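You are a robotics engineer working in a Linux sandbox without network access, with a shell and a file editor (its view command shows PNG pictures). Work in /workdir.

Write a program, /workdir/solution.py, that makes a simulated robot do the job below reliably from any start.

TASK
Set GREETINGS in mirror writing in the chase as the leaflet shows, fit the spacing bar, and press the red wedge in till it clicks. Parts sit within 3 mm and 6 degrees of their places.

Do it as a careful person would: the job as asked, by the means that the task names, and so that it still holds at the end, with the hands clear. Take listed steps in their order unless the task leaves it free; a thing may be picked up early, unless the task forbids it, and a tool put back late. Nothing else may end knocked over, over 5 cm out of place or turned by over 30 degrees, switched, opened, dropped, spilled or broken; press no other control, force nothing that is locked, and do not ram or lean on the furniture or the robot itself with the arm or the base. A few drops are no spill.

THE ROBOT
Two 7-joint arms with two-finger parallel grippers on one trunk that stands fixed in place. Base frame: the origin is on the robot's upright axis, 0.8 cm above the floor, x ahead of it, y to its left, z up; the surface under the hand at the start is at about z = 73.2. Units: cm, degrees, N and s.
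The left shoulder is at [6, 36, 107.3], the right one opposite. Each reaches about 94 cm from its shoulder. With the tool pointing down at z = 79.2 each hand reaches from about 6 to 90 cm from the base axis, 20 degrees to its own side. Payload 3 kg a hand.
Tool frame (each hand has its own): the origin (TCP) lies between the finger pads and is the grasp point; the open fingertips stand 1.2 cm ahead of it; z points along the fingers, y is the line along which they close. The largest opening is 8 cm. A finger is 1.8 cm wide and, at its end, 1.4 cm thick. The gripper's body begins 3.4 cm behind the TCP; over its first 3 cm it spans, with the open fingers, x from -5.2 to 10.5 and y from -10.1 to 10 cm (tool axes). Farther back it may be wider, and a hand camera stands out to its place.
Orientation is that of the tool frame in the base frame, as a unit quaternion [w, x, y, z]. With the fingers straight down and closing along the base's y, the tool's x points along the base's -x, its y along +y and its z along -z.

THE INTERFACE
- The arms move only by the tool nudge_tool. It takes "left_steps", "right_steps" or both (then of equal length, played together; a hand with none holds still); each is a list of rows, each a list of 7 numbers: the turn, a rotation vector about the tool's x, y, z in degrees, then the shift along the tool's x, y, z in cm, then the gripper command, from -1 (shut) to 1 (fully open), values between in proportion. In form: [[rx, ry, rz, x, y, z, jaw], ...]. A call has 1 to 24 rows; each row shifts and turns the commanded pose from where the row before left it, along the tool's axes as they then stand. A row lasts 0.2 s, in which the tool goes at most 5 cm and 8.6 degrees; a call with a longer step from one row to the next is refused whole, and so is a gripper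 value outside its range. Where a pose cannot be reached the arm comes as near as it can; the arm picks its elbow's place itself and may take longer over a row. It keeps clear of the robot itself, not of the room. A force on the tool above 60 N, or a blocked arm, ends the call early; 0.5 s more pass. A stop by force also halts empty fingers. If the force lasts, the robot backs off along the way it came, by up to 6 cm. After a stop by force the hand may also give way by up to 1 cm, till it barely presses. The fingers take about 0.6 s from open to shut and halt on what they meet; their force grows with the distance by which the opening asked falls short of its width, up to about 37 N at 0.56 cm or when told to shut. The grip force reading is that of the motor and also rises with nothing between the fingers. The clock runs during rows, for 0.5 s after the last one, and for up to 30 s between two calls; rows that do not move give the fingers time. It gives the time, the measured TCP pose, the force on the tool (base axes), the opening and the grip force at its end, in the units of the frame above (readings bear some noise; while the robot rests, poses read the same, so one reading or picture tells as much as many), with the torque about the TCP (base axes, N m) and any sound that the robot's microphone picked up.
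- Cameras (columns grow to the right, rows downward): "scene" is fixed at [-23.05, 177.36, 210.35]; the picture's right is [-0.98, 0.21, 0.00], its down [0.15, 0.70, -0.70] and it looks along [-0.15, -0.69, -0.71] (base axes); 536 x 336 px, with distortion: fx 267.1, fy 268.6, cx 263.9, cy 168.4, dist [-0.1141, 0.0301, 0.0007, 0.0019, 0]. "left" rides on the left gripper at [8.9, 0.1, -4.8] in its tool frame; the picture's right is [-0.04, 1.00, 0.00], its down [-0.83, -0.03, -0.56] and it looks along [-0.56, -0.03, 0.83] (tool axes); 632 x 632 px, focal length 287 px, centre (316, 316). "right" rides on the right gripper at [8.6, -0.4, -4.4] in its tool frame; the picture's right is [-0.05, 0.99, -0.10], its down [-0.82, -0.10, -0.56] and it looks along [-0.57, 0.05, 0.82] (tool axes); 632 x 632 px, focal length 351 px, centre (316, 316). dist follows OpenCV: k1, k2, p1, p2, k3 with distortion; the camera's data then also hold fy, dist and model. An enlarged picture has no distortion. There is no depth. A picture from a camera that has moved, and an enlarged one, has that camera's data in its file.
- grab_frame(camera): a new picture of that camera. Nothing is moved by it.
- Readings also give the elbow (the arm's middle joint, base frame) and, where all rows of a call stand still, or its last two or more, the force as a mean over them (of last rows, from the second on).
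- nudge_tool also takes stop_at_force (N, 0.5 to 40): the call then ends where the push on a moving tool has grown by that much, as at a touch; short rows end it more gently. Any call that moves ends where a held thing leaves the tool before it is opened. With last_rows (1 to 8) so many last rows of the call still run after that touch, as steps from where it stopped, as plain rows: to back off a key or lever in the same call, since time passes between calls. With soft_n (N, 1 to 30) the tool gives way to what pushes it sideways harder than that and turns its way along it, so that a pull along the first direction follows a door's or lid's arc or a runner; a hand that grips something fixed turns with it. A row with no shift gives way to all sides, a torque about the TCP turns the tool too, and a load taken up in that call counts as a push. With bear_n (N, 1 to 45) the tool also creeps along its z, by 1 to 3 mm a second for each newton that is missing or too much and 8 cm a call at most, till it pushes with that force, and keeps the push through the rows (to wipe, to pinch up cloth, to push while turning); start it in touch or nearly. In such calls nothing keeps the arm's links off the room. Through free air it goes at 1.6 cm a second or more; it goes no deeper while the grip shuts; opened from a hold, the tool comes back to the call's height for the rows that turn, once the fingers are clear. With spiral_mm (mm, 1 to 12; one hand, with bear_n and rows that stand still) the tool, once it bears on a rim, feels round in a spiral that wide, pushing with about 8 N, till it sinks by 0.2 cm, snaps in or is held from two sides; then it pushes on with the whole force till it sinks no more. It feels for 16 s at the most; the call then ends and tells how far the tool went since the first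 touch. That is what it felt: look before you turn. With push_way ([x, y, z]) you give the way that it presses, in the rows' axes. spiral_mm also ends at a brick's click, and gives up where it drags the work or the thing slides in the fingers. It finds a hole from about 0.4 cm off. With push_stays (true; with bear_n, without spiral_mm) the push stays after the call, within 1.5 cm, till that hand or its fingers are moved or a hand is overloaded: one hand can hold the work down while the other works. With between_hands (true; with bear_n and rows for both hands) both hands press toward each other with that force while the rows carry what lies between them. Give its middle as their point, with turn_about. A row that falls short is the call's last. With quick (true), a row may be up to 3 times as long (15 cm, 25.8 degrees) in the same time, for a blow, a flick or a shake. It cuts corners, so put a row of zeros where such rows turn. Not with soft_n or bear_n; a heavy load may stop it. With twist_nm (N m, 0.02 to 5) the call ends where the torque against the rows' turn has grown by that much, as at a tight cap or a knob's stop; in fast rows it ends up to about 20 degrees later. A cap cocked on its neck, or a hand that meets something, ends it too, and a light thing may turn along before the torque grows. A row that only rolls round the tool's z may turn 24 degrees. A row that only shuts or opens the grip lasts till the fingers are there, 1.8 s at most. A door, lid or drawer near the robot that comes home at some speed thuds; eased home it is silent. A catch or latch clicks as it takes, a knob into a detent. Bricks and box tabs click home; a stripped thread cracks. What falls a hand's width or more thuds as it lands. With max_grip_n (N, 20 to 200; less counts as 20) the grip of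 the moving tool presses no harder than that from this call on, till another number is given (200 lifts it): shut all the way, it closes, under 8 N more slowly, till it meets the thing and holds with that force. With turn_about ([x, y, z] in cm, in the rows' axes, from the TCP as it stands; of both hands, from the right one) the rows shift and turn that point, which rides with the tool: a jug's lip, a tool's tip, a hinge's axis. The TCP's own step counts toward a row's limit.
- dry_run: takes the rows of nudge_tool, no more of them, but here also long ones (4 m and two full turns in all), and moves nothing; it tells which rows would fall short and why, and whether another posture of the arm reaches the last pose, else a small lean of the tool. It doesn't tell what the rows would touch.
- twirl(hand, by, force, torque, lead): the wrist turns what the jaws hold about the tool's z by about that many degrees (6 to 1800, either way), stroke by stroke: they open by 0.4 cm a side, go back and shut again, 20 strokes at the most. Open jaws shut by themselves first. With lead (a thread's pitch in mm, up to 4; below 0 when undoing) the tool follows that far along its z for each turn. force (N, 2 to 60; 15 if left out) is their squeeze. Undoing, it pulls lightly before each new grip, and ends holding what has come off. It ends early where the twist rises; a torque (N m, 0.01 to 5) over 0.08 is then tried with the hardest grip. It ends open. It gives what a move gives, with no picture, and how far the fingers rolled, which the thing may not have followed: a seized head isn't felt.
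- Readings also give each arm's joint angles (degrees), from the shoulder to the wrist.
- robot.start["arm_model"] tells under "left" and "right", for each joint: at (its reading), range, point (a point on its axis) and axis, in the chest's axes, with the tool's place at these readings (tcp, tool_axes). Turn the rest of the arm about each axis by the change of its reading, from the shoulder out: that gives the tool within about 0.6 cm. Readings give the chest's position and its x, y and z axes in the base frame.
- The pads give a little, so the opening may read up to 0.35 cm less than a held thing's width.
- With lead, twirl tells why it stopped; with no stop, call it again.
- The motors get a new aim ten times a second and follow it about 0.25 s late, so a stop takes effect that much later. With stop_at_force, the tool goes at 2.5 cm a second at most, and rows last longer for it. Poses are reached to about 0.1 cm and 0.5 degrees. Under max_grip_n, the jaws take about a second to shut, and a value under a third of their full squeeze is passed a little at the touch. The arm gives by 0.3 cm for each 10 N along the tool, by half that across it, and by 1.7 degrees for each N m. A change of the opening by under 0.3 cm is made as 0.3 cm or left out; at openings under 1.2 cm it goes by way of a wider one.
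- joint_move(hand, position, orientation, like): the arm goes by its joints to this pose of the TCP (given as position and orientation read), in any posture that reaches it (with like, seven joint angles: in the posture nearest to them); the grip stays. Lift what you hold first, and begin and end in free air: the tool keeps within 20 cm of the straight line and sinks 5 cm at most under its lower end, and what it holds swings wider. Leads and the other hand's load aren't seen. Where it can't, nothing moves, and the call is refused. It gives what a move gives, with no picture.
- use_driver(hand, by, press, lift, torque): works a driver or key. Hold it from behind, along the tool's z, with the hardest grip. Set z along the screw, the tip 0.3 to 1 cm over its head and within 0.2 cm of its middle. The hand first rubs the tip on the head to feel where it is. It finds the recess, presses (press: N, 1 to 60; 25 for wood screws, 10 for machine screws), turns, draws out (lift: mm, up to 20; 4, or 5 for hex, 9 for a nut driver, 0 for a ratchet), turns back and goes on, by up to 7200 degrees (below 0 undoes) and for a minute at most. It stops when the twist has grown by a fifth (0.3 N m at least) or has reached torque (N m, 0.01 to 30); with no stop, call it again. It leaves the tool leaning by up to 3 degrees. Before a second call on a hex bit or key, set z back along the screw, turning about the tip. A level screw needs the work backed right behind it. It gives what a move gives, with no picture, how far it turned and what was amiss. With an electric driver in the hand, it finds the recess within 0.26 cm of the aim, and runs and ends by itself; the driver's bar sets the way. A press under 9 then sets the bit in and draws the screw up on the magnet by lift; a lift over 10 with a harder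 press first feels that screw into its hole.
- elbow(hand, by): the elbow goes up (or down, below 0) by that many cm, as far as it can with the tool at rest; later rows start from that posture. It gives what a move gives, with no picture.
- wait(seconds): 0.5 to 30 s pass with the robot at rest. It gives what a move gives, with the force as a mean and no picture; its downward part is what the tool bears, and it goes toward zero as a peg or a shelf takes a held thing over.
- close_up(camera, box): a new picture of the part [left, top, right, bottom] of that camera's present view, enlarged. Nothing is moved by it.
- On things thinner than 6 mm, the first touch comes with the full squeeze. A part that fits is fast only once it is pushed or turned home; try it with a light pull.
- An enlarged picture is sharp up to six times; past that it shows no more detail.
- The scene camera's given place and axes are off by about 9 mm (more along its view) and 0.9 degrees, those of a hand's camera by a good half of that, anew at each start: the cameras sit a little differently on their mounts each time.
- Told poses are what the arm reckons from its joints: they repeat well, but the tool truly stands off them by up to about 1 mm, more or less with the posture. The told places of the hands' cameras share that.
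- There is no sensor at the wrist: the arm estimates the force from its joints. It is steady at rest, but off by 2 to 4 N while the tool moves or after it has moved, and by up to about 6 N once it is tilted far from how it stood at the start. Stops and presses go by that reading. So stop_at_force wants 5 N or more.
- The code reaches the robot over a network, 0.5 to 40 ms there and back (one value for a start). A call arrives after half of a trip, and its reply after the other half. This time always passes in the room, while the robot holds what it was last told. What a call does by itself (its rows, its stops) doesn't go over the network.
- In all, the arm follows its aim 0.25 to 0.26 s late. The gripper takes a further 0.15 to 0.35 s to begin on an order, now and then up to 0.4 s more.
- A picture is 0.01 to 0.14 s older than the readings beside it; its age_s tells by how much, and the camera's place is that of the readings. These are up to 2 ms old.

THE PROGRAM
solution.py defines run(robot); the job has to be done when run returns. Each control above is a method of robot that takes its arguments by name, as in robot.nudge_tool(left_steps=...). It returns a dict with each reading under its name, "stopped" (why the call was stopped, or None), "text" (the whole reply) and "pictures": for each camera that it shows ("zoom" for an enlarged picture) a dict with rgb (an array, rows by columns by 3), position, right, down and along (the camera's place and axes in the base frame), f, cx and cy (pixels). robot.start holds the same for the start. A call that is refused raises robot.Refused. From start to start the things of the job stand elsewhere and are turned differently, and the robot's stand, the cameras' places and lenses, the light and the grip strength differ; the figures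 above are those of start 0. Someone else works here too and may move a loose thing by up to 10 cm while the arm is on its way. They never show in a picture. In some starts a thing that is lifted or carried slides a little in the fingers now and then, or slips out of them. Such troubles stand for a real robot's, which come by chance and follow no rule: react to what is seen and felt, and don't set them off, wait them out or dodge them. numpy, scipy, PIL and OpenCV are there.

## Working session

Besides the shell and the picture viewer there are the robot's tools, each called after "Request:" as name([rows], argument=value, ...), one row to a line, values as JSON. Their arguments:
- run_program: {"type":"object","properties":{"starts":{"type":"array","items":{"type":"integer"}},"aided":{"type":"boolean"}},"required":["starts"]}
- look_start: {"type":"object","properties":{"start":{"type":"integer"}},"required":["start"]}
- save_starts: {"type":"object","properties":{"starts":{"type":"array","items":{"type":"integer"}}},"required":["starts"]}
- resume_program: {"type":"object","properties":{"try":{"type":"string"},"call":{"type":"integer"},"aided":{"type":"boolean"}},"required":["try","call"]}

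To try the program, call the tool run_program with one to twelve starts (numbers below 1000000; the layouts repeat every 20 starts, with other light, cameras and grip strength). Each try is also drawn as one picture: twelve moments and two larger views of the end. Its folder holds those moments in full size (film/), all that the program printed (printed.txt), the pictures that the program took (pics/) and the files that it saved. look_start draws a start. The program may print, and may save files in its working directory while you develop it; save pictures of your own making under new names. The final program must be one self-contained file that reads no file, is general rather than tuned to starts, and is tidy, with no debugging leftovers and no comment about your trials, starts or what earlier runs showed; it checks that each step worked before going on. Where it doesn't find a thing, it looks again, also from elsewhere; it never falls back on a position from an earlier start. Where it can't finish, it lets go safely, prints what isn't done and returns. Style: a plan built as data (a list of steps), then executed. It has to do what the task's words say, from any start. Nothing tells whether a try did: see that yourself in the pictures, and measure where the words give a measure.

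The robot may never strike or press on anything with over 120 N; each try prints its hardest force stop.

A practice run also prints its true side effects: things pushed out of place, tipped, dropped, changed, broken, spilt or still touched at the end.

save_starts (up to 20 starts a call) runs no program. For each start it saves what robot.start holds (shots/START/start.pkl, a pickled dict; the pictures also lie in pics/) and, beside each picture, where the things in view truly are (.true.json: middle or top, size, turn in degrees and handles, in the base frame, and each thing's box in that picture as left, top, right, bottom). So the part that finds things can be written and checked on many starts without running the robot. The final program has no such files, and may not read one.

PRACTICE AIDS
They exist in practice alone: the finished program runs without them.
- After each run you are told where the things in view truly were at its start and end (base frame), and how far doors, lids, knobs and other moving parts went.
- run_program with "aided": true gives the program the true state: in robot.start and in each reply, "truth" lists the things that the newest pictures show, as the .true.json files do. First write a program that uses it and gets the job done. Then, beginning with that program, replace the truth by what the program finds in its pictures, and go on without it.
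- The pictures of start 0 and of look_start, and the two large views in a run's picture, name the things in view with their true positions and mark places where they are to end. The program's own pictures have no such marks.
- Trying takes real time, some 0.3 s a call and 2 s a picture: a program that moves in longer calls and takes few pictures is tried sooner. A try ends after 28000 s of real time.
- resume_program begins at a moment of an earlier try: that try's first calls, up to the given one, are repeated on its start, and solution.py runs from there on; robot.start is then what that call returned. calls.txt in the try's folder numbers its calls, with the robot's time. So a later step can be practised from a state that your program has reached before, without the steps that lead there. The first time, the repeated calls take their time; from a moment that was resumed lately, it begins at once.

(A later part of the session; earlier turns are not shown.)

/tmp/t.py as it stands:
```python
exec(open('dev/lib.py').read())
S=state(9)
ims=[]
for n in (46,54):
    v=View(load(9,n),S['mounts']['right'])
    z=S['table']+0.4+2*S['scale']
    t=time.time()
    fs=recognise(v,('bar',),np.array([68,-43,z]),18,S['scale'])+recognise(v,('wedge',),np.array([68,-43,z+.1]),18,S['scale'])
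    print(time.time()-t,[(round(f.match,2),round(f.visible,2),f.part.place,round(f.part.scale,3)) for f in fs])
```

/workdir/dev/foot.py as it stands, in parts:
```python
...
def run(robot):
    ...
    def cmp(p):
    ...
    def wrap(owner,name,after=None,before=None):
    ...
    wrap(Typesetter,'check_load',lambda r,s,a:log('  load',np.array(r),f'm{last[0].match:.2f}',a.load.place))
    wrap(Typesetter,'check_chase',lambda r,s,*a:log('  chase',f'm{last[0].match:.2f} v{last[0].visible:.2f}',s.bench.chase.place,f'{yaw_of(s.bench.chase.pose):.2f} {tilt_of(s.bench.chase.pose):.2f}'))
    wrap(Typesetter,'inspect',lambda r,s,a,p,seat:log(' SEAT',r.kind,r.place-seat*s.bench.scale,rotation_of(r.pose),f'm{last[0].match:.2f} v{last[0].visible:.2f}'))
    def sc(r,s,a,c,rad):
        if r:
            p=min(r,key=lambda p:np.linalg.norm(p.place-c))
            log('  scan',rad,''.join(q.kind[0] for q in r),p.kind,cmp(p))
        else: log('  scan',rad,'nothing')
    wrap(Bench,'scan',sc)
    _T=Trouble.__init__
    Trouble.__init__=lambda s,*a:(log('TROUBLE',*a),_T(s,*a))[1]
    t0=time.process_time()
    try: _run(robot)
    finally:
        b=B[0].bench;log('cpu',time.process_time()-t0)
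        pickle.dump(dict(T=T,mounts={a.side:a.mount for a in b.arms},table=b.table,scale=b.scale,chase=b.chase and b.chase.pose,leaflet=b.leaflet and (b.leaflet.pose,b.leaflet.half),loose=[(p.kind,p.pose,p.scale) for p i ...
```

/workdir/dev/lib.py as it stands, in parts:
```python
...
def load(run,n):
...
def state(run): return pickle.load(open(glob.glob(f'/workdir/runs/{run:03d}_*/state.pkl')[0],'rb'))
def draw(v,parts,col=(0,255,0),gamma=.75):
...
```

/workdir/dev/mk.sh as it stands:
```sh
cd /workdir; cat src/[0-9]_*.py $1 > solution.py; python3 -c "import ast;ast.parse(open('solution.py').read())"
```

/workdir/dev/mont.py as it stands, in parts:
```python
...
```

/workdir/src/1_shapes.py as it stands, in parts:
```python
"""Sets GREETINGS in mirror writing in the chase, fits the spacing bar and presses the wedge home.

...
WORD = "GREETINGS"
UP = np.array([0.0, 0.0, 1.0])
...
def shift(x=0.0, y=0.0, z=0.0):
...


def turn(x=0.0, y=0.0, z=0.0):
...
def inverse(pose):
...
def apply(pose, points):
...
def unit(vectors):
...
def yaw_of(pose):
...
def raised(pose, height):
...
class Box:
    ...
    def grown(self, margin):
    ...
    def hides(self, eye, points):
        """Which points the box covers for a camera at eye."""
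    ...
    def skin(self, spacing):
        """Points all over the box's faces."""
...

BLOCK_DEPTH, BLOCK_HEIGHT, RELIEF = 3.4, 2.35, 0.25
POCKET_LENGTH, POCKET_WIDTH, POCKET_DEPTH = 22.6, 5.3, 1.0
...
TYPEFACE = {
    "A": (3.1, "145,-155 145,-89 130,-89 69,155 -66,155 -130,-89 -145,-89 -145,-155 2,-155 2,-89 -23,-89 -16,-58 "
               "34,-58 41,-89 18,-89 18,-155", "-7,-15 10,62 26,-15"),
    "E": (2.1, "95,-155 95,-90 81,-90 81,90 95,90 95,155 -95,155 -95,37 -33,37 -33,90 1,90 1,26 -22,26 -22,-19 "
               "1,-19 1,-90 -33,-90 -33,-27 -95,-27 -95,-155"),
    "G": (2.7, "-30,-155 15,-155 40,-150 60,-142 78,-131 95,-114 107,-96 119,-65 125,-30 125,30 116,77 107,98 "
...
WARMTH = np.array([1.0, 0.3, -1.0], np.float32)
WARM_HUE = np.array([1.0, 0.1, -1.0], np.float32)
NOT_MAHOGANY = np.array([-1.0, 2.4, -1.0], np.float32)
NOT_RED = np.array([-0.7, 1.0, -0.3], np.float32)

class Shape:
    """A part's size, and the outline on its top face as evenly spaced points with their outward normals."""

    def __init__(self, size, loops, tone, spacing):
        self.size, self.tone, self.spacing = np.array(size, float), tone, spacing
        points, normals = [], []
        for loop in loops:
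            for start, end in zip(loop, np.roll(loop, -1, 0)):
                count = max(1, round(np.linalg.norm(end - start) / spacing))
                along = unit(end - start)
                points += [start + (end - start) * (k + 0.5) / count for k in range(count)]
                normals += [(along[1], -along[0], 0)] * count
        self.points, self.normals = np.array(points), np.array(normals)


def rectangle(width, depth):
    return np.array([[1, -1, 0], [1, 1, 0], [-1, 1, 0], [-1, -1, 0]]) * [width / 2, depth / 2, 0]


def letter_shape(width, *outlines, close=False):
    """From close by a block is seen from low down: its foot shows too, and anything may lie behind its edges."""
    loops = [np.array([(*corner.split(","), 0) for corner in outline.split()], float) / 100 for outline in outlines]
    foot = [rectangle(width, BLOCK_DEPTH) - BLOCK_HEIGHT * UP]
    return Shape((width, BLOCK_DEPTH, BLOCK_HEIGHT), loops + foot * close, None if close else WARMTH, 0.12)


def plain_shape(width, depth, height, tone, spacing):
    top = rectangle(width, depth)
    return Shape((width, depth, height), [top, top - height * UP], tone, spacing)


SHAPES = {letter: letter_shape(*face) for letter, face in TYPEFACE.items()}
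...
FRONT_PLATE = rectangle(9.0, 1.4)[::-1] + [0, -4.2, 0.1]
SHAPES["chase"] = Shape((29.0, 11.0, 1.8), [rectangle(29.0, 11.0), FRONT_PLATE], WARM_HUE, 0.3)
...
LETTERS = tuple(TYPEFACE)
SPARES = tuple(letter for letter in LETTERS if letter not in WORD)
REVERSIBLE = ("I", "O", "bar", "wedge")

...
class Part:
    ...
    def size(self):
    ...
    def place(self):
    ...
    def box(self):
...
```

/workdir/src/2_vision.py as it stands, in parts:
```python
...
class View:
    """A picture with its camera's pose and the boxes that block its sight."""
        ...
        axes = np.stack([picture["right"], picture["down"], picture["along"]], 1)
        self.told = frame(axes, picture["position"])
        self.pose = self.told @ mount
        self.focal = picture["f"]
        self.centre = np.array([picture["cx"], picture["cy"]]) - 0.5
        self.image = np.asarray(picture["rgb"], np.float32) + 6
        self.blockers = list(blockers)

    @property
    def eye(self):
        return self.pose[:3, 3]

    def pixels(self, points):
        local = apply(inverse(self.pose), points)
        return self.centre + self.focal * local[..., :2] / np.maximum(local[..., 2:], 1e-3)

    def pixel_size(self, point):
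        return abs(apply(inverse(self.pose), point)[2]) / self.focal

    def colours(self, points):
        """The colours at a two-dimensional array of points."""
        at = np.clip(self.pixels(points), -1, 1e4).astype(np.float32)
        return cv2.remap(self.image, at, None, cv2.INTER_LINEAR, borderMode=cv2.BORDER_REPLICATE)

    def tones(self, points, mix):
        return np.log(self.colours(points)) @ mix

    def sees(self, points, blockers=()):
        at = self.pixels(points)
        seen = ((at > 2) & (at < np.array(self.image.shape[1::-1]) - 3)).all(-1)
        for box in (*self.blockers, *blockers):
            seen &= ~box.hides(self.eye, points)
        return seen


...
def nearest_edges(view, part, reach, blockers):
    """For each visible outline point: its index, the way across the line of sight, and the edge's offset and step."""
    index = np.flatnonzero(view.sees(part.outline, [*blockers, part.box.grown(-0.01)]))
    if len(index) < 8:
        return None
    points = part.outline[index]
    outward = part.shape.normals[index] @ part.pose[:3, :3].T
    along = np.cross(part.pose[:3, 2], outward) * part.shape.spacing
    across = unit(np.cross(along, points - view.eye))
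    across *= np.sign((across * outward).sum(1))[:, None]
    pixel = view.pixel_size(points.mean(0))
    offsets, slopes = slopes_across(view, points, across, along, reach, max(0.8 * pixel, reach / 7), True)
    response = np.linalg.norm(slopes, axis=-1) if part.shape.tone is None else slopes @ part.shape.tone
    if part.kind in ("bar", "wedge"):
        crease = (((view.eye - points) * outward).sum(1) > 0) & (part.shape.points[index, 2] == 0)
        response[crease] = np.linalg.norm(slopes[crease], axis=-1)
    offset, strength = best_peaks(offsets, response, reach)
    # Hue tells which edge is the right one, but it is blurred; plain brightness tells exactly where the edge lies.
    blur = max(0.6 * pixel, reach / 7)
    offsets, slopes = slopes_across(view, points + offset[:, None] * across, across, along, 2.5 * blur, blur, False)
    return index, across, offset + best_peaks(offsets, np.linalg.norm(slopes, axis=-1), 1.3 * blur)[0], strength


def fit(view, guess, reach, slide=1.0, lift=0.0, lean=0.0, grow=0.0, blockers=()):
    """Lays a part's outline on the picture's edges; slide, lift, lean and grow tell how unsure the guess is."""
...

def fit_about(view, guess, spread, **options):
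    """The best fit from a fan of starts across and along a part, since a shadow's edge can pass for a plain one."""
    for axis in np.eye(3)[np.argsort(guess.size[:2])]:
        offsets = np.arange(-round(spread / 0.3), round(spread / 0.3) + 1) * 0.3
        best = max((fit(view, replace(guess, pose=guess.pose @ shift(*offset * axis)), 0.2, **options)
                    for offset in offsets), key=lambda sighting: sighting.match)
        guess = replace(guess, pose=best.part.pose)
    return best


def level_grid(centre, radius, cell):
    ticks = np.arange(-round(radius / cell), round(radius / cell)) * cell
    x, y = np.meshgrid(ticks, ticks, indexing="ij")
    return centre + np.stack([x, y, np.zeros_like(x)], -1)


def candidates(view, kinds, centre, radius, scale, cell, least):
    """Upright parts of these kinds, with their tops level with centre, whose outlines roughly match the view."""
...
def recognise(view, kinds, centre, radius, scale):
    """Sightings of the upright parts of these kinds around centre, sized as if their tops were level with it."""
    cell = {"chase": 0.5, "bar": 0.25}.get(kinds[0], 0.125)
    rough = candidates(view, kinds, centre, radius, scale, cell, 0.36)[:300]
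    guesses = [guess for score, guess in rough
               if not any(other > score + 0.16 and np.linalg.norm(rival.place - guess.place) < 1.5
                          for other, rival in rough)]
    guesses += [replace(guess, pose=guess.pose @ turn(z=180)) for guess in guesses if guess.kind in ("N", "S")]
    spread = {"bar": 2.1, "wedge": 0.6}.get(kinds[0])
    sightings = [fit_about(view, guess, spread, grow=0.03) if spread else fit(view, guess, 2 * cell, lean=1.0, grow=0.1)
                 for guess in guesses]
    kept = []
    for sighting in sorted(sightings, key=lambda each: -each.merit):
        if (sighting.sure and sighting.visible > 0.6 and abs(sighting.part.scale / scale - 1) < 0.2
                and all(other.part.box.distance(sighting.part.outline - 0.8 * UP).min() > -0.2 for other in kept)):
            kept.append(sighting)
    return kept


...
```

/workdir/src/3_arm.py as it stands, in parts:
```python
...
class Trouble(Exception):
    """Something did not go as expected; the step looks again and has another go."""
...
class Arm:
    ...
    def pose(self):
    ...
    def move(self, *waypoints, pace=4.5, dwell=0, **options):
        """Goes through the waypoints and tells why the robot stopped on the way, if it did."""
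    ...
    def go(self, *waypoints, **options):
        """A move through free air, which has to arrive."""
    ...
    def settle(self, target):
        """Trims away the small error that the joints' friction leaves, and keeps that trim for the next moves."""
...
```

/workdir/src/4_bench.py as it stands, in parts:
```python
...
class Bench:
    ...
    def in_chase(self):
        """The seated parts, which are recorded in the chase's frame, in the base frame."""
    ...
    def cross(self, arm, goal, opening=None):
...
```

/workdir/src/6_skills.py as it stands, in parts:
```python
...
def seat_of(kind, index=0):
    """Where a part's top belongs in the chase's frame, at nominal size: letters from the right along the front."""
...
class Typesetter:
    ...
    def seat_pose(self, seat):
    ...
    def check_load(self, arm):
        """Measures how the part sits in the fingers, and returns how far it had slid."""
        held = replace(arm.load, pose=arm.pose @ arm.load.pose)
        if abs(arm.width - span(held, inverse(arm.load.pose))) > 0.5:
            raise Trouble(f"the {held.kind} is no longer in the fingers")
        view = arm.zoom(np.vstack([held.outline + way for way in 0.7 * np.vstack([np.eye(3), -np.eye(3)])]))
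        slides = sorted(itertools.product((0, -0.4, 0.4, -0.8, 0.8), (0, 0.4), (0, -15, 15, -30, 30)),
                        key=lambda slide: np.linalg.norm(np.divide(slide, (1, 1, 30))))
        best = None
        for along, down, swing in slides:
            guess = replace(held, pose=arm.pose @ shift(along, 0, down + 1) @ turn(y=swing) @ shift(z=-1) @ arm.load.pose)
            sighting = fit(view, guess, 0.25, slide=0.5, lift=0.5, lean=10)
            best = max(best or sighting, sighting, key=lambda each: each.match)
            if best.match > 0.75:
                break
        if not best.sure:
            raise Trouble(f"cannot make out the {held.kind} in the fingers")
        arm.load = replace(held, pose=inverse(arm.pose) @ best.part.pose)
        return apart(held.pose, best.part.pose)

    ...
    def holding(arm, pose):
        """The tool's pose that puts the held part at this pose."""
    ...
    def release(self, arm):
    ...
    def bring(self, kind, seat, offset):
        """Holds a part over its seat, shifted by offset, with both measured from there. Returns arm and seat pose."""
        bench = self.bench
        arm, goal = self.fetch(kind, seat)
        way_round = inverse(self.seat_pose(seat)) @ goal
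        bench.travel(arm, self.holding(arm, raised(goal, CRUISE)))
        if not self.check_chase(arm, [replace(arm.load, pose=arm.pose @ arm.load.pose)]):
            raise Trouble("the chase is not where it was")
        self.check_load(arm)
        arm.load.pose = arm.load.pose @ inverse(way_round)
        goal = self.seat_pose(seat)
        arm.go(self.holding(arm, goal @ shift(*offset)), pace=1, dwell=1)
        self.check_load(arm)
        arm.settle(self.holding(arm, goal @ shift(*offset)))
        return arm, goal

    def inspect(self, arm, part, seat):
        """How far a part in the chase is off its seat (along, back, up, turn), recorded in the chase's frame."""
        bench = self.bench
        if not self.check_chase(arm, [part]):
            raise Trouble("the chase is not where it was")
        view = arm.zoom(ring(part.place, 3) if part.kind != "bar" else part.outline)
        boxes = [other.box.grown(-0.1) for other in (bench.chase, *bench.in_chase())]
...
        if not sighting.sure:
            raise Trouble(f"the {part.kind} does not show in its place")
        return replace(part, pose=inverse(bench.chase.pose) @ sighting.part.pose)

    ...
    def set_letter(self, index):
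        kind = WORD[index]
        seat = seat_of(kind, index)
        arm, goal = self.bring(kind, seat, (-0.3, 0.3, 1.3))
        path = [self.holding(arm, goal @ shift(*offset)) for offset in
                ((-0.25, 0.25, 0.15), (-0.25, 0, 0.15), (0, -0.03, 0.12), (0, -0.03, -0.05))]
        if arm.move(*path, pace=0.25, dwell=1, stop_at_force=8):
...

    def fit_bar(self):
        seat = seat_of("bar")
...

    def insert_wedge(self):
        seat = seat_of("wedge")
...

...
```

View /workdir/out/a.png

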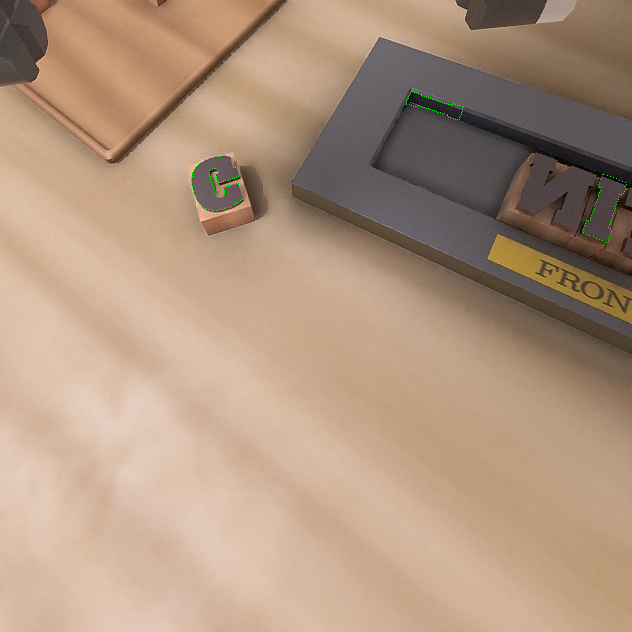

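```bash
cd /workdir && python3 - <<'E'
s=open('src/2_vision.py').read()
s=s.replace('''    @property
    def merit(self):''','''    @property
    def contrast(self):
        """How far the face's hue differs from what lies round it, on the side where it differs least."""
        part, shape = self.part, self.part.shape
        hue = shape.tone - shape.tone.mean()
        outward = shape.normals @ part.pose[:3, :3].T
        inside, outside = (0.12, 0.15) if part.kind in LETTERS else (0.5, 0.5)
        at = np.stack([part.outline - inside * outward, part.outline + outside * outward])
        seen = self.view.sees(at).all(0) & ~part.box.grown(-0.01).hides(self.view.eye, part.outline)
        if part.kind in LETTERS:
            sides = [seen]
        else:
            seen &= ~part.box.hides(self.view.eye, 2 * at[1] - self.view.eye)
            sides = [seen & (shape.normals[:, shape.size[:2].argmin()] * sign > 0.5) for sign in (-1, 1)]
        steps = np.diff(self.view.tones(at, hue), axis=0)[0]
        return min((np.median(steps[side]) for side in sides if side.any()), default=0.0)

    @property
    def merit(self):''')
s=s.replace('''def fit_about(view, guess, spread, **options):
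    """The best fit from a fan of starts across and along a part, since a shadow's edge can pass for a plain one."""
    for axis in np.eye(3)[np.argsort(guess.size[:2])]:
        offsets = np.arange(-round(spread / 0.3), round(spread / 0.3) + 1) * 0.3
        best = max((fit(view, replace(guess, pose=guess.pose @ shift(*offset * axis)), 0.2, **options)
                    for offset in offsets), key=lambda sighting: sighting.match)
''','''def fit_about(view, guess, spread, reach, **options):
    """The best fit from a fan of starts across and along a part, since a shadow's edge can pass for a plain one."""
    leeway = 0.01 + 0.6 / abs(view.eye[2] - guess.place[2])
    for axis in np.eye(3)[np.argsort(guess.size[:2])]:
        offsets = np.linspace(-spread, spread, 2 * round(spread / reach / 1.5) + 1)
        best = max((fit(view, replace(guess, pose=guess.pose @ shift(*offset * axis)), reach, **options)
                    for offset in offsets), key=lambda s: s.match - (abs(s.part.scale / guess.scale - 1) > leeway))
''')
s=s.replace("fit_about(view, guess, spread, grow=0.03) if spread else fit(view, guess, 2 * cell, lean=1.0, grow=0.1)\n                 for guess in guesses]","fit_about(view, guess, spread, 0.2, grow=0.03) if spread else\n                 fit(view, guess, 2 * cell, lean=1.0, grow=0.1) for guess in guesses]")
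open('src/2_vision.py','w').write(s)
s=open('src/6_skills.py').read()
s=s.replace('''        sighting = fit(view, replace(part, pose=self.seat_pose(seat), close=True), 0.3, lift=0.5, lean=5, blockers=boxes)
''','''        sighting = fit_about(view, replace(part, pose=self.seat_pose(seat), close=True), 0.3, 0.1, blockers=boxes)
''')
s=s.replace("sighting = fit(view, guess, 0.25, slide=0.5, lift=0.5, lean=10)","sighting = fit(view, guess, 0.2, slide=0.5, lift=0.5, lean=10, blockers=boxes)")
s=s.replace('''        best = None
        for along''','''        boxes = [part.box.grown(0.1) for part in self.bench.in_chase()]
        best = None
        for along''').replace("if best.match > 0.75:","if best.match > 0.9:")
open('src/6_skills.py','w').write(s)
E
cat > /tmp/t3.py <<'E'
exec(open('dev/lib.py').read())
S=state(10)
for f in sorted(glob.glob('runs/010_start0/pics/*_zoom.png')):
    n=int(f.split('/')[-1][:3]); p=load(10,n)
    if p['position'][2]<90: continue
    side='left' if p['position'][1]>0 else 'right'
    v=View(p,S['mounts'][side]); c=v.eye+v.pose[:3,:3]@np.array([*(316-v.centre)/v.focal,1])*1; d=c-v.eye; c=v.eye+d*(S['table']+2.6-v.eye[2])/d[2]
    out=[]
    for kinds in (LETTERS,('bar',),('wedge',)):
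        c[2]=S['table']+.4+SHAPES[kinds[0]].size[2]*S['scale']
        out+=[f"{f.part.kind}:{f.match:.2f}/{f.contrast:.2f}"+(f"{f.part.place[:2].round(1)}" if kinds!=LETTERS else '') for f in recognise(v,kinds,c,17,S['scale'])]
    print(n,*out)
E
python3 /tmp/t3.py
```

```text
8 N:0.93/0.35 E:0.97/0.36 G:0.96/0.35 R:0.94/0.34 E:0.92/0.38 S:0.93/0.31 T:0.93/0.34 O:0.90/0.39 I:0.88/0.48
11 A:0.97/0.43 N:0.94/0.38 G:0.95/0.45 E:0.95/0.37 S:0.98/0.42 G:0.91/0.39 R:0.89/0.39 O:0.94/0.41 T:0.94/0.47 E:0.86/0.46
13 R:0.96/0.45 G:0.96/0.48 N:0.91/0.45 E:0.96/0.43 E:0.92/0.56 G:0.90/0.53 O:0.93/0.43 T:0.96/0.45 S:0.92/0.51 L:0.94/0.42 A:0.83/0.45 I:0.96/0.57
16 R:0.97/0.41 A:0.95/0.45 E:0.97/0.44 G:0.95/0.48 N:0.90/0.42 E:0.91/0.41 G:0.89/0.40 O:0.91/0.41 L:0.98/0.45 T:0.93/0.49 S:0.91/0.41 I:0.96/0.53
18 R:0.96/0.44 N:0.93/0.43 A:0.95/0.47 E:0.97/0.40 G:0.95/0.44 G:0.95/0.39 T:0.96/0.41 O:0.91/0.44 S:0.92/0.41 E:0.95/0.42
21 G:0.96/0.44 A:0.94/0.44 E:0.96/0.39 G:0.94/0.39 N:0.88/0.40 R:0.90/0.36 E:0.89/0.34 L:0.97/0.44 S:0.92/0.39 I:0.97/0.42 O:0.83/0.36 T:0.83/0.41
30
35 bar:0.69/-0.01[ 65.8 -14.7]
42 R:0.96/0.35 N:0.92/0.37 G:0.96/0.35 G:0.96/0.39 E:0.96/0.36 A:0.90/0.37 E:0.89/0.38 O:0.91/0.38 S:0.92/0.34 T:0.92/0.39 I:0.88/0.47 bar:0.67/-0.02[63.4 20.3]
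46 wedge:0.87/0.48[ 68.5 -38. ]
323 G:0.91/0.41 I:0.81/0.44 I:0.77/0.09
```

```bash
cd /workdir && cat > /tmp/t4.py <<'E'
exec(open('dev/lib.py').read())
S=state(10)
v=View(load(10,46),S['mounts']['right'])
z=S['table']+0.4+2*S['scale']
c=candidates(v,('bar',),np.array([68,-43,z]),18,S['scale'],.25,.2)
print([(round(s,2),q.place[:2],round(yaw_of(q.pose),1)) for s,q in c[:2]])
g=c[0][1]
for o in np.arange(-.9,1,.3):
    f=fit(v,replace(g,pose=g.pose@shift(y=o)),.2,grow=.03);print(round(o,1),round(f.match,2),f.in_view,f.part.place,round(yaw_of(f.part.pose),1),round(f.part.scale,3),round(f.contrast,2))
f=fit_about(v,g,2.1,.2,grow=.03);print(f.match,f.part.place,f.part.scale)
print(S['T']['spacing bar'])
t=Part('bar',shift(68.1,-43.7,z)@turn(z=167.5),S['scale'])
cv2.imwrite('out/a.png',cv2.resize(draw(v,[t])[110:620,220:420],None,fx=2,fy=2,interpolation=cv2.INTER_CUBIC).transpose(1,0,2))
E
python3 /tmp/t4.py
```

```text
[(np.float64(0.63), array([ 68.25, -44.  ]), np.float64(167.5)), (np.float64(0.26), array([ 73.25, -29.  ]), np.float64(0.0))]
-0.9 0.14 242 [ 68.385 -43.058  75.5  ] 166.2 0.942 0.07
-0.6 0.17 242 [ 68.525 -43.499  75.5  ] 167.4 0.972 0.23
-0.3 0.83 242 [ 67.841 -43.594  75.5  ] 167.4 1.024 0.19
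-0.0 0.29 242 [ 68.24  -43.922  75.5  ] 167.7 0.978 0.21
0.3 0.39 354 [ 68.314 -44.269  75.5  ] 167.6 0.953 -0.03
0.6 0.21 354 [ 68.161 -44.588  75.5  ] 167.3 0.959 -0.02
0.9 0.15 354 [ 68.08  -44.821  75.5  ] 167.9 0.963 -0.06
0.5358862077908564 [ 68.468 -45.454  75.5  ] 0.9424691324406689
[{'name': 'spacing bar', 'centre': [68.1, -43.7, 74.6], 'size': [21.4, 1.7, 1.9], 'yaw': -12.0, 'tilt': 0, 'foot_top_z': [73.6, 75.5]}]
```

View /workdir/out/a.png

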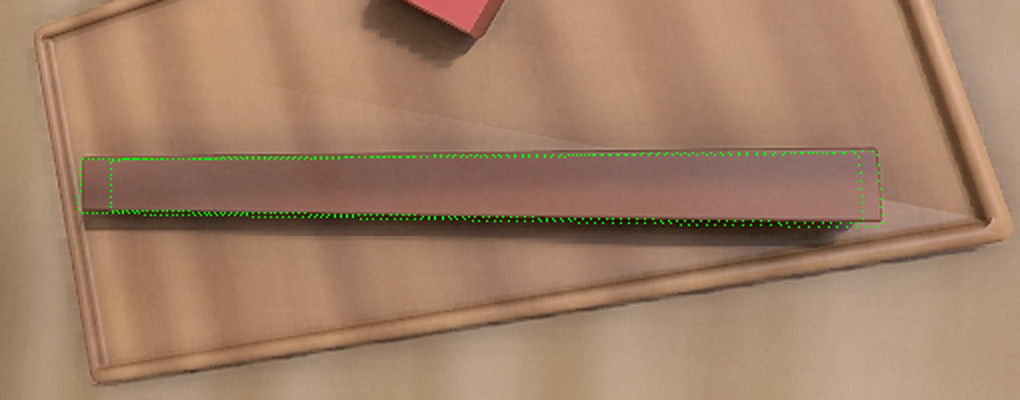

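```bash
cd /workdir && python3 - <<'E'
s=open('src/2_vision.py').read()
a=s.index('def fit_about'); b=s.index('def level_grid')
s=s[:a]+'''def fit_about(view, guess, spread, reach, blockers=()):
    """The best level fit from a fan of starts across and along a part, since one edge can pass for another."""
    for axis in np.eye(3)[np.argsort(guess.size[:2])]:
        offsets = np.linspace(-spread, spread, 2 * round(spread / reach / 1.5) + 1)
        best = max((fit(view, replace(guess, pose=guess.pose @ shift(*offset * axis)), reach, blockers=blockers)
                    for offset in offsets), key=lambda sighting: sighting.match)
        guess = best.part
    return best


def fit_upright(view, guess, reach):
    """Fits a part whose place, size and height are known only roughly."""
    if guess.kind not in ("bar", "wedge"):
        return fit(view, guess, reach, lean=1.0, grow=0.1)
    level = fit_about(view, guess, 2.1 if guess.kind == "bar" else 0.6, 0.2)
    sized = fit(view, level.part, 0.25, grow=0.03)
    lift = (sized.part.scale / guess.scale - 1) * (view.eye[2] - guess.place[2])
    return sized if sized.match > level.match and abs(lift) < 0.7 else level


'''+s[b:]
a=s.index('    spread = {"bar": 2.1'); b=s.index('    kept = []')
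s=s[:a]+"    sightings = [fit_upright(view, guess, 2 * cell) for guess in guesses]\n"+s[b:]
s=s.replace('''        if (sighting.sure and sighting.visible > 0.6 and abs(sighting.part.scale / scale - 1) < 0.2
''','''        if (sighting.sure and sighting.visible > 0.6 and abs(sighting.part.scale / scale - 1) < 0.2
                and sighting.contrast > (0.04 if kinds[0] in ("bar", "chase") else 0.17)
''')
open('src/2_vision.py','w').write(s)
s=open('src/6_skills.py').read()
a=s.index('    def fit_bar'); b=s.index('    def insert_wedge')
s=s[:a]+'''    def lowest(self, arm, pose, over):
        """The tool's pose with the held part at this pose, but so high that the fingertips just clear another top."""
        tool = self.holding(arm, pose)
        fingertips = apply(inverse(self.seat_pose(seat_of(over))) @ tool, arm.skin(arm.width))[:, 2].min()
        return raised(tool, 0.1 - fingertips)

    def fit_bar(self):
        """The bar's long end is dipped into the chase behind the letters and slid up to the wall; then it drops in."""
        seat = seat_of("bar")
        arm, goal = self.bring("bar", seat, (0, 0.3, 2.6))
        way = -np.sign(inverse(arm.load.pose)[0, 3])
        dipped, home = (self.lowest(arm, goal @ shift(way * along, -0.03) @ turn(y=2.2 * way), WORD[0])
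                        for along in (-0.6, 0.3))
        behind = shift(*0.3 * goal[:3, 1]) @ dipped
        if arm.move(raised(behind, 0.8), raised(dipped, 0.7), dipped, pace=0.25, stop_at_force=10):
            raise Trouble("the bar met something on its way into the chase")
        arm.move(home, pace=0.12, stop_at_force=5)
        part = self.inspect(arm, self.release(arm), seat)
        self.bench.seated.append(part)

'''+s[b:]
open('src/6_skills.py','w').write(s)
s=open('dev/foot.py').read()
s=s.replace("    wrap(Bench,'scan',sc)","""    wrap(Bench,'scan',sc)
    SI=open('sight.txt','w')
    def rec(r,v,kinds,*a):
        for f in r: print(now[1],f.part.kind,f'{f.match:.2f} {f.contrast:.2f} {f.visible:.2f} {v.eye[2]-f.part.place[2]:.0f} {f.part.scale:.3f}',cmp(f.part),file=SI,flush=True)
    wrap(None,'recognise',rec)
    wrap(None,'fit_about',lambda r,*a,**k:last.__setitem__(0,r))""")
open('dev/foot.py','w').write(s)
E
python3 /tmp/t3.py | tail -5;python3 /tmp/t.py;  sh dev/mk.sh dev/foot.py
```

```text
30
35
42 R:0.96/0.35 N:0.92/0.37 G:0.96/0.35 G:0.96/0.39 E:0.96/0.36 A:0.90/0.37 E:0.89/0.38 O:0.91/0.38 S:0.92/0.34 T:0.92/0.39 I:0.88/0.47
46 wedge:0.87/0.48[ 68.5 -38. ]
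323 G:0.91/0.41 I:0.81/0.44
0.9087436199188232 [(np.float64(0.91), np.float64(1.0), array([ 68.523, -37.974,  75.502]), np.float64(0.963))]
0.9235808849334717 [(np.float64(0.74), np.float64(0.91), array([ 68.068, -43.524,  75.402]), np.float64(0.963))]
```

Request:
run_program(starts=[0], aided=true)

```text
start 0: the program ran to its end; ended at 359 s after 248 calls; force stops 0; side effects: none; picture: runs/011_start0/film.png
truly, at the start (base frame, cm): type chase middle [67.6, -14.5, 74.1], turned -91.0 degrees; letter g block middle [72.4, 20.9, 74.8], turned 16.0 degrees; letter r block middle [66.1, 11.3, 74.8], turned 167.0 degrees; letter e block middle [70.4, 10.6, 74.8], turned -125.0 degrees; letter e block middle [67.9, 27.9, 74.8], turned 16.0 degrees; letter t block middle [67.2, 15.9, 74.8], turned 69.0 degrees; letter i block middle [78.9, 8.0, 74.8], turned 20.0 degrees; letter n block middle [75.3, 24.8, 74.8], turned 144.0 degrees; letter g block middle [80.5, 20.8, 74.8], turned 114.0 degrees; letter s block middle [72.5, 15.0, 74.8], turned -13.0 degrees; spacing bar middle [68.1, -43.7, 74.6], turned -12.0 degrees; red wedge middle [68.5, -38.1, 74.6], turned 109.0 degrees; letter o block middle [66.8, 22.6, 74.9], turned -102.0 degrees; type tray middle [73.1, 18.6, 73.6], turned -102.0 degrees; letter a block middle [79.5, 14.6, 74.8], turned 81.0 degrees; furniture tray middle [68.7, -41.6, 73.6], turned -115.0 degrees
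truly, at the end (base frame, cm): type chase middle [67.6, -15.2, 74.1], turned -91.0 degrees; letter g block middle [66.5, -24.7, 75.1], turned -91.0 degrees; letter r block middle [66.6, -22.2, 75.1], turned -91.0 degrees; letter e block middle [66.6, -20.0, 75.1], turned -91.0 degrees; letter e block middle [66.7, -18.0, 75.1], turned -91.0 degrees; letter t block middle [66.7, -15.9, 75.1], turned -91.0 degrees; letter i block middle [66.7, -13.6, 74.6], turned -91.0 degrees; letter n block middle [66.8, -11.1, 75.1], turned -91.0 degrees; letter g block middle [80.5, 20.8, 74.8], turned 114.0 degrees; letter s block middle [72.5, 15.0, 74.8], turned -13.0 degrees; spacing bar middle [68.1, -43.7, 74.6], turned -12.0 degrees; red wedge middle [68.5, -38.1, 74.6], turned 109.0 degrees; type leaflet middle [96.1, -17.4, 86.5], turned -96.0 degrees; letter a block middle [79.5, 14.6, 74.8], turned 81.0 degrees; furniture tray middle [68.7, -41.6, 73.6], turned -115.0 degrees; type tray middle [73.1, 18.6, 73.6], turned -102.0 degrees
While trying to set letter 7, N: the N does not show in its place.
Not done: set letter 7, N; set letter 8, G; set letter 9, S; fit the spacing bar; put the red wedge in its gap; press the wedge in till it clicks; take the hands clear.
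```

```bash
cd /workdir && grep "SEAT" runs/011_start0/log.txt | cut -c1-130; tail -30 runs/011_start0/log.txt | cut -c1-150;  ls runs/011_start0/pics/*.png | tail -15 | tr '\n' ' '| sed 's#runs/011_start0/pics/##g'
```

```text
159s #86  SEAT G [-0.01 -0.   -0.  ] [-0.   -0.    0.02] m0.93 v0.81
185s #107  SEAT R [-0.01  0.01  0.  ] [ 0.    0.   -0.38] m0.95 v0.82
216s #132  SEAT E [-0.05  0.01  0.  ] [-0.   -0.    0.26] m0.94 v0.81
244s #155  SEAT E [-0.03 -0.    0.  ] [ 0.   -0.    0.38] m0.90 v0.81
273s #178  SEAT T [ 0. -0. -0.] [-0.    0.   -0.37] m0.96 v0.78
299s #201  SEAT I [-0.22  0.04  0.  ] [ 0.   -0.01  1.4 ] m0.95 v0.71
244s #155  SEAT E [-0.03 -0.    0.  ] [ 0.   -0.    0.38] m0.90 v0.81
244s #155 == set letter 5, T
251s #158   scan 7 STO T truth err [0.07 0.03 0.01] 0.1 tilt 0
259s #165  pick T left final q-0 tilt-0 cost 1.6 True [67.27 15.93 75.94] w 3.16
264s #167   chase m0.98 v0.57 [ 67.7  -14.6   74.97] -90.94 0.26
264s #168   load [0.12 0.42] m0.91 [-0.18  0.03  0.22]
266s #170   load [0.06 0.4 ] m0.90 [-0.11  0.03  0.22]
273s #177   chase m0.96 v0.67 [ 67.69 -14.63  74.98] -90.91 0.23
273s #178  SEAT T [ 0. -0. -0.] [-0.    0.   -0.37] m0.96 v0.78
273s #178 == set letter 6, I
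278s #181   scan 7 AI I truth err [ 0.02 -0.    0.02] 0.4 tilt 0
286s #188  pick I left final q180 tilt-0 cost 0.9 True [78.92  8.   75.95] w 3.16
289s #190   chase m0.97 v0.57 [ 67.67 -14.61  74.98] -90.92 0.23
289s #191   load [0.1  0.96] m0.97 [-0.05  0.02  0.32]
290s #193   load [0.06 0.5 ] m0.91 [-0.09  0.03  0.36]
299s #200   chase m0.93 v0.64 [ 67.71 -14.6   75.  ] -90.88 0.28
299s #201  SEAT I [-0.22  0.04  0.  ] [ 0.   -0.01  1.4 ] m0.95 v0.71
299s #201 == set letter 7, N
303s #204   scan 7 NGL N truth err [0.11 0.03 0.04] 0.0 tilt 0
311s #211  pick N left via [56. -4.] q90 tilt-0 cost 3.7 True [75.41 24.83 75.97] w 2.69
315s #213   load [0.35 0.53] m0.91 [-0.1   0.02  0.18]
317s #215   STOPPED stopped in row 4 (left hand): the force on the tool changed by as much [0.7, 0.8, 1.0] [0.7, -0.2, 1.4]
332s #224   scan 7 N N truth err [-0.08 -0.04  0.1 ] -0.1 tilt 0
340s #231  pick N right final q180 tilt-0 cost 0.7 True [55.92 -3.94 75.53] w 3.16
344s #233   chase m0.96 v0.48 [ 67.68 -14.52  74.97] -91.15 0.23
344s #234   load [0.09 0.43] m0.97 [-0.02 -0.06  0.22]
348s #238   load [0.11 0.64] m0.98 [ 0.09 -0.05  0.18]
359s #247   chase m0.77 v0.59 [ 67.63 -14.67  74.95] -91.17 0.22
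359s #248 TROUBLE the N does not show in its place
359s #248 cpu 51.361105708
207_zoom.png 210_zoom.png 220_left.png 221_zoom.png 223_zoom.png 231_left.png 232_zoom.png 235_zoom.png 245_zoom.png 257_zoom.png 266_right.png 267_zoom.png 272_zoom.png 281_right.png 282_zoom.png 
```

```bash
cd /workdir && P=runs/011_start0/pics; python3 dev/mont.py out/a.png 4 380 1 $P/232_zoom.png $P/266_right.png $P/272_zoom.png $P/282_zoom.png; sed -n 233,248p runs/011_start0/calls.txt | cut -c1-200
```

```text
233 344.4 s grab_frame
234 344.5 s close_up
235 345.9 s nudge_tool
236 347.0 s nudge_tool
237 348.0 s nudge_tool
238 348.0 s close_up
239 348.8 s nudge_tool
240 349.5 s nudge_tool
241 350.3 s nudge_tool
242 353.0 s nudge_tool
243 355.4 s nudge_tool
244 356.9 s nudge_tool
245 358.1 s nudge_tool
246 359.0 s nudge_tool
247 359.0 s grab_frame
248 359.1 s close_up
```

View /workdir/out/a.png

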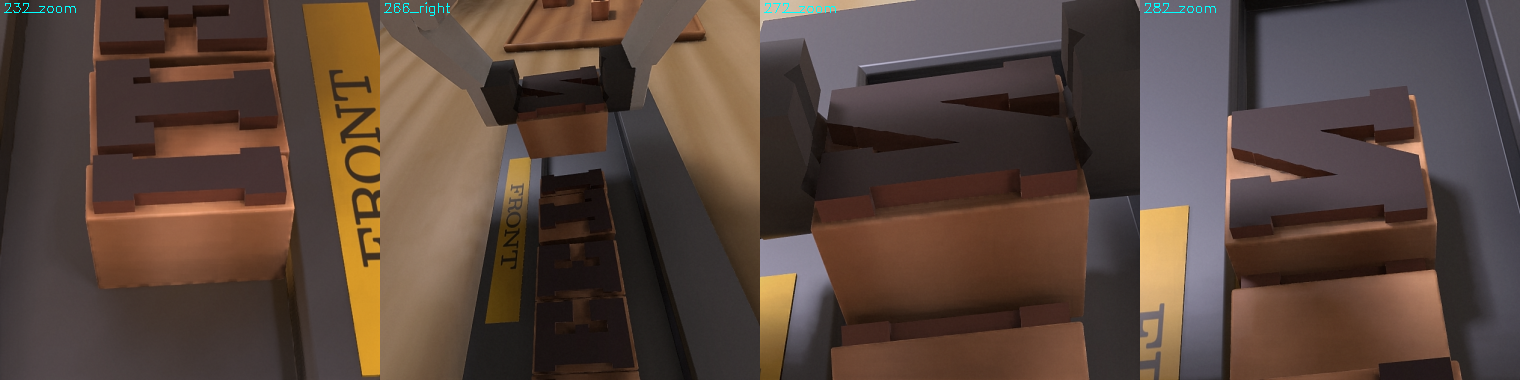

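```bash
cd /workdir && python3 - <<'E'
s=open('src/1_shapes.py').read()
a=s.index('class Shape:'); b=s.index('LETTERS = tuple')
s=s[:a]+'''class Shape:
    """A part's size, and its edges as evenly spaced points with their directions and outward normals."""

    def __init__(self, size, edges, tone, spacing):
        self.size, self.tone, self.spacing = np.array(size, float), tone, spacing
        samples = []
        for start, end, outward in edges:
            count = max(1, round(np.linalg.norm(end - start) / spacing))
            samples += [(start + (end - start) * (k + 0.5) / count, unit(end - start), outward) for k in range(count)]
        self.points, self.tangents, self.normals = np.swapaxes(samples, 0, 1)


def loop(corners):
    """The edges of a level outline that has its inside on the left."""
    return [(start, end, np.cross(unit(end - start), UP)) for start, end in zip(corners, np.roll(corners, -1, 0))]


def rectangle(width, depth, height=0.0):
    return np.array([[1, -1, 1], [1, 1, 1], [-1, 1, 1], [-1, -1, 1]]) * [width / 2, depth / 2, height]


def uprights(width, depth, top, bottom):
    """The four upright edges of a block, as they show when it is looked at along the line of type."""
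    return [(corner, corner + (bottom - top) * UP, np.sign(corner) * [0, 1, 0])
            for corner in rectangle(width, depth, top)]


def letter_shape(width, *outlines, close=False):
    """From close by a block is seen from low down: its flank shows too, and anything may lie behind its edges."""
    edges = []
    for outline in outlines:
        edges += loop(np.array([(*corner.split(","), 0) for corner in outline.split()], float) / 100)
    if close:
        edges += loop(rectangle(width, BLOCK_DEPTH, -BLOCK_HEIGHT))
        edges += uprights(width - 0.08, BLOCK_DEPTH, -1.1, -BLOCK_HEIGHT)
    return Shape((width, BLOCK_DEPTH, BLOCK_HEIGHT), edges, None if close else WARMTH, 0.12)


def plain_shape(width, depth, height, tone, spacing):
    edges = loop(rectangle(width, depth)) + loop(rectangle(width, depth, -height))
    return Shape((width, depth, height), edges, tone, spacing)


FRONT_PLATE = rectangle(9.0, 1.4, 0.1)[::-1] + [0, -4.2, 0]
SHAPES = {letter: letter_shape(*face) for letter, face in TYPEFACE.items()}
SHAPES["chase"] = Shape((29.0, 11.0, 1.8), loop(rectangle(29.0, 11.0)) + loop(FRONT_PLATE), WARM_HUE, 0.3)
SHAPES["bar"] = plain_shape(22.45, 1.8, 2.0, NOT_MAHOGANY, 0.2)
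SHAPES["wedge"] = plain_shape(1.6, 3.2, 2.1, NOT_RED, 0.12)
CLOSE_SHAPES = {letter: letter_shape(*face, close=True) for letter, face in TYPEFACE.items()}
'''+s[b:]
s=s.replace("BLOCK_DEPTH, BLOCK_HEIGHT, RELIEF = 3.4, 2.35, 0.25","BLOCK_DEPTH, BLOCK_HEIGHT = 3.4, 2.35")
open('src/1_shapes.py','w').write(s)
s=open('src/2_vision.py').read()
s=s.replace("along = np.cross(part.pose[:3, 2], outward) * part.shape.spacing","along = part.shape.tangents[index] @ part.pose[:3, :3].T * part.shape.spacing")
open('src/2_vision.py','w').write(s)
s=open('src/6_skills.py').read()
s=s.replace('''        arm.go(self.holding(arm, goal @ shift(*offset)), pace=1, dwell=1)
        self.check_load(arm)
        arm.settle(self.holding(arm, goal @ shift(*offset)))
''','''        arm.go(self.holding(arm, goal @ shift(*offset)), pace=1, dwell=1)
        self.check_load(arm)
        arm.go(self.holding(arm, goal @ shift(*offset)), pace=1)
        arm.settle(self.holding(arm, goal @ shift(*offset)))
''')
a=s.index('        arm, goal = self.bring(kind, seat, (-0.3'); b=s.index('        part = self.inspect(arm, self.release(arm), seat)')
s=s[:a]+'''        arm, goal = self.bring(kind, seat, (-0.8, 0.4, 2.7))
        beside, along, snug, home = (self.holding(arm, goal @ shift(*offset)) for offset in
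                                     ((-0.8, 0.4, 0.2), (-0.3, -0.03, 0.2), (0.1, -0.03, 0.15), (0.02, -0.02, -0.03)))
        if arm.move(beside, pace=0.4, stop_at_force=7):
            raise Trouble(f"the {kind} met something on its way into the chase")
        arm.move(along, snug, pace=0.2, dwell=1, stop_at_force=8)
        arm.move(home, pace=0.2, stop_at_force=8)
'''+s[b:]
open('src/6_skills.py','w').write(s)
s=open('dev/foot.py').read()
s=s.replace("    _T=Trouble.__init__","""    REC=[];PIC=[0]
    def seen(r,*a):
        if not hasattr(r,'number'): r.number=PIC[0];PIC[0]+=1
    wrap(Arm,'snap',seen);wrap(Arm,'zoom',seen)
    def fitted(r,v,g,reach,**k):
        if (g.close or g.kind=='chase') and not (REC and REC[-1]['n']==v.number):
            REC.append(dict(n=v.number,call=now[1],pose=v.pose,blockers=[(b.pose,b.half) for b in (*v.blockers,*k.get('blockers',()))],guess=(g.kind,g.pose,g.scale,g.close)))
    wrap(None,'fit',fitted)
    _T=Trouble.__init__""").replace("dict(T=T,","dict(T=T,REC=REC,")
open('dev/foot.py','w').write(s)
open('dev/lib.py','a').write('''
def views(run):
    S=state(run);fs=[f for f in sorted(glob.glob(f'/workdir/runs/{run:03d}_*/pics/*.png'),key=lambda f:int(os.path.basename(f).split('_')[0])) if not os.path.basename(f).startswith('000')]
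    for r in S['REC']:
        n=int(os.path.basename(fs[r['n']]).split('_')[0]);v=View(load(run,n),np.eye(4),[Box(*b) for b in r['blockers']]);v.pose=r['pose'];v.n=n;v.call=r['call']
        yield v,Part(*r['guess'])
''')
E
sh dev/mk.sh dev/foot.py; cat runs/011_start0/sight.txt | grep bar
```

```text
42 bar 0.74 0.09 0.91 26 0.960 truth err [-0.    0.13 -0.06] 179.5 tilt 0
```

Request:
run_program(starts=[0], aided=true)

```text
start 0: the program ran to its end; ended at 476 s after 350 calls; force stops 0; side effects: the hand isn't clear of type bar; picture: runs/012_start0/film.png
truly, at the start (base frame, cm): type chase middle [67.6, -14.5, 74.1], turned -91.0 degrees; letter g block middle [72.4, 20.9, 74.8], turned 16.0 degrees; letter r block middle [66.1, 11.3, 74.8], turned 167.0 degrees; letter e block middle [70.4, 10.6, 74.8], turned -125.0 degrees; letter e block middle [67.9, 27.9, 74.8], turned 16.0 degrees; letter t block middle [67.2, 15.9, 74.8], turned 69.0 degrees; letter i block middle [78.9, 8.0, 74.8], turned 20.0 degrees; letter n block middle [75.3, 24.8, 74.8], turned 144.0 degrees; letter g block middle [80.5, 20.8, 74.8], turned 114.0 degrees; letter s block middle [72.5, 15.0, 74.8], turned -13.0 degrees; spacing bar middle [68.1, -43.7, 74.6], turned -12.0 degrees; red wedge middle [68.5, -38.1, 74.6], turned 109.0 degrees; letter o block middle [66.8, 22.6, 74.9], turned -102.0 degrees; type tray middle [73.1, 18.6, 73.6], turned -102.0 degrees; letter a block middle [79.5, 14.6, 74.8], turned 81.0 degrees; furniture tray middle [68.7, -41.6, 73.6], turned -115.0 degrees
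truly, at the end (base frame, cm): type chase middle [67.6, -14.5, 74.1], turned -91.0 degrees; letter g block middle [66.5, -24.0, 75.1], turned -91.0 degrees; letter r block middle [66.6, -21.5, 75.1], turned -91.0 degrees; letter e block middle [66.7, -19.3, 75.1], turned -91.0 degrees; letter e block middle [66.7, -17.3, 75.1], turned -91.0 degrees; letter t block middle [66.7, -15.2, 75.1], turned -91.0 degrees; letter i block middle [66.8, -13.5, 75.1], turned 89.0 degrees; letter n block middle [66.8, -11.5, 75.1], turned -91.0 degrees; letter g block middle [67.0, -8.9, 75.1], turned -91.0 degrees; letter s block middle [66.9, -6.4, 75.1], turned -91.0 degrees; spacing bar middle [68.1, -43.4, 74.6], turned -13.0 degrees; red wedge middle [68.5, -38.1, 74.6], turned 109.0 degrees; furniture tray middle [68.7, -41.6, 73.6], turned -115.0 degrees; red t-shirt middle [64.3, -76.2, 77.2], its own corners (two of the hem, then the upper outer ends) [[63.3, -72.8, 73.8], [61.7, -75.0, 73.8], [65.3, -83.9, 73.8], [58.7, -65.7, 73.8]], the middle of its top edge [67.9, -71.4, 73.8], 20% lying open; shirt basket middle [63.9, -76.2, 75.9], turned -96.0 degrees; type leaflet middle [96.1, -17.4, 86.5], turned -96.0 degrees
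While trying to fit the spacing bar: the right hand was stopped: stopped in row 2 (right hand): the held thing left the tool; the commanded pose is now the measured one.
Not done: fit the spacing bar; put the red wedge in its gap; press the wedge in till it clicks; take the hands clear.
```

```bash
cd /workdir && grep "SEAT\|load" runs/012_start0/log.txt | cut -c1-130; tail -12 runs/012_start0/log.txt | cut -c1-150;  grep bar runs/012_start0/sight.txt; ls runs/012_start0 runs/012_start0/film
```

```text
119s #56   load [0.06 0.53] m0.92 [-0.04 -0.   -0.07]
149s #77   load [0.05 0.4 ] m0.94 [-0.07  0.01  0.36]
150s #79   load [0.01 0.1 ] m0.93 [-0.06  0.    0.35]
161s #90  SEAT G [-0.01  0.   -0.  ] [0.   0.   0.03] m0.92 v0.76
178s #103   load [0.03 0.52] m0.94 [-0.02 -0.03  0.19]
179s #105   load [0.08 0.14] m0.94 [-0.05 -0.01  0.26]
190s #116  SEAT R [ 0.  0. -0.] [-0.   -0.   -0.12] m0.95 v0.73
212s #131   load [0.08 0.38] m0.92 [-0.05 -0.01  0.32]
213s #133   load [0.03 0.13] m0.92 [-0.07  0.01  0.32]
224s #144  SEAT E [ 0.01 -0.   -0.  ] [-0.   -0.   -0.05] m0.94 v0.72
244s #158   load [0.07 0.4 ] m0.90 [-0.11  0.01  0.35]
246s #160   load [0.08 0.23] m0.77 [-0.15  0.    0.28]
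258s #171  SEAT E [-0.03  0.06  0.  ] [ 0.   -0.    0.21] m0.92 v0.75
279s #185   load [0.05 0.54] m0.61 [-0.04  0.03  0.25]
283s #189   load [0.06 0.12] m0.90 [0.01 0.   0.27]
294s #200  SEAT T [-0.03  0.    0.  ] [ 0.   -0.    0.45] m0.93 v0.71
310s #214   load [0.06 0.9 ] m0.96 [-0.05 -0.01  0.16]
312s #216   load [0.03 0.26] m0.95 [-0.02 -0.    0.15]
323s #227  SEAT I [-0.19  0.05  0.  ] [-0.    0.   -0.05] m0.95 v0.64
339s #239   load [0.09 0.34] m0.59 [-0.05  0.01  0.01]
363s #257   load [0.05 0.59] m0.93 [-0.07  0.    0.26]
364s #259   load [0.04 0.13] m0.92 [-0.1   0.01  0.23]
376s #270  SEAT N [-0.04  0.01  0.  ] [0.   0.   0.01] m0.96 v0.78
391s #281   load [0.09 0.27] m0.45 [-0.06  0.01 -0.02]
414s #298   load [0.07 0.62] m0.92 [-0.08  0.04  0.22]
416s #300   load [0.04 0.09] m0.91 [-0.08  0.    0.22]
427s #311  SEAT G [-0.05  0.12 -0.  ] [0.   0.   0.45] m0.92 v0.76
442s #324   load [0.11 0.71] m0.91 [-0.09  0.02  0.29]
444s #326   load [0.04 0.4 ] m0.92 [-0.06  0.03  0.28]
455s #337  SEAT S [-0.03 -0.    0.  ] [-0.   -0.   -0.33] m0.95 v0.72
432s #314   scan 7 S S truth err [0.04 0.04 0.11] -0.0 tilt 0
439s #321  pick S left final q-0 tilt-0 cost 1.0 True [72.54 15.04 76.03] w 3.16
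442s #323   chase m0.96 v0.54 [ 67.68 -14.61  75.04] -91.25 0.06
442s #324   load [0.11 0.71] m0.91 [-0.09  0.02  0.29]
444s #326   load [0.04 0.4 ] m0.92 [-0.06  0.03  0.28]
455s #336   chase m0.97 v0.73 [ 67.67 -14.6   75.03] -91.27 0.05
455s #337  SEAT S [-0.03 -0.    0.  ] [-0.   -0.   -0.33] m0.95 v0.72
455s #337 == fit the spacing bar
466s #343   scan 13 wb bar truth err [-0.02  0.11 -0.04] 179.4 tilt 0
476s #350   STOPPED stopped in row 2 (right hand): the held thing left the tool; the comma [0.1, 2.1, -0.3] [0.6, -0.6, -0.2]
476s #350 TROUBLE the right hand was stopped: stopped in row 2 (right hand): the held thing left the tool; the commanded pose is now the measured one
476s #350 cpu 60.178382798
42 bar 0.71 0.11 0.91 25 0.956 truth err [-0.04  0.06 -0.04] 179.6 tilt 0
343 bar 0.68 0.18 1.00 9 0.956 truth err [-0.02  0.11 -0.04] 179.4 tilt 0
runs/012_start0:
calls.txt
film
film.png
log.txt
pics
printed.txt
sight.txt
solution.py
state.pkl

runs/012_start0/film:
00_0s.png
01_35s.png
02_52s.png
03_84s.png
04_116s.png
05_149s.png
06_178s.png
07_224s.png
08_279s.png
09_345s.png
10_404s.png
11_476s.png
```

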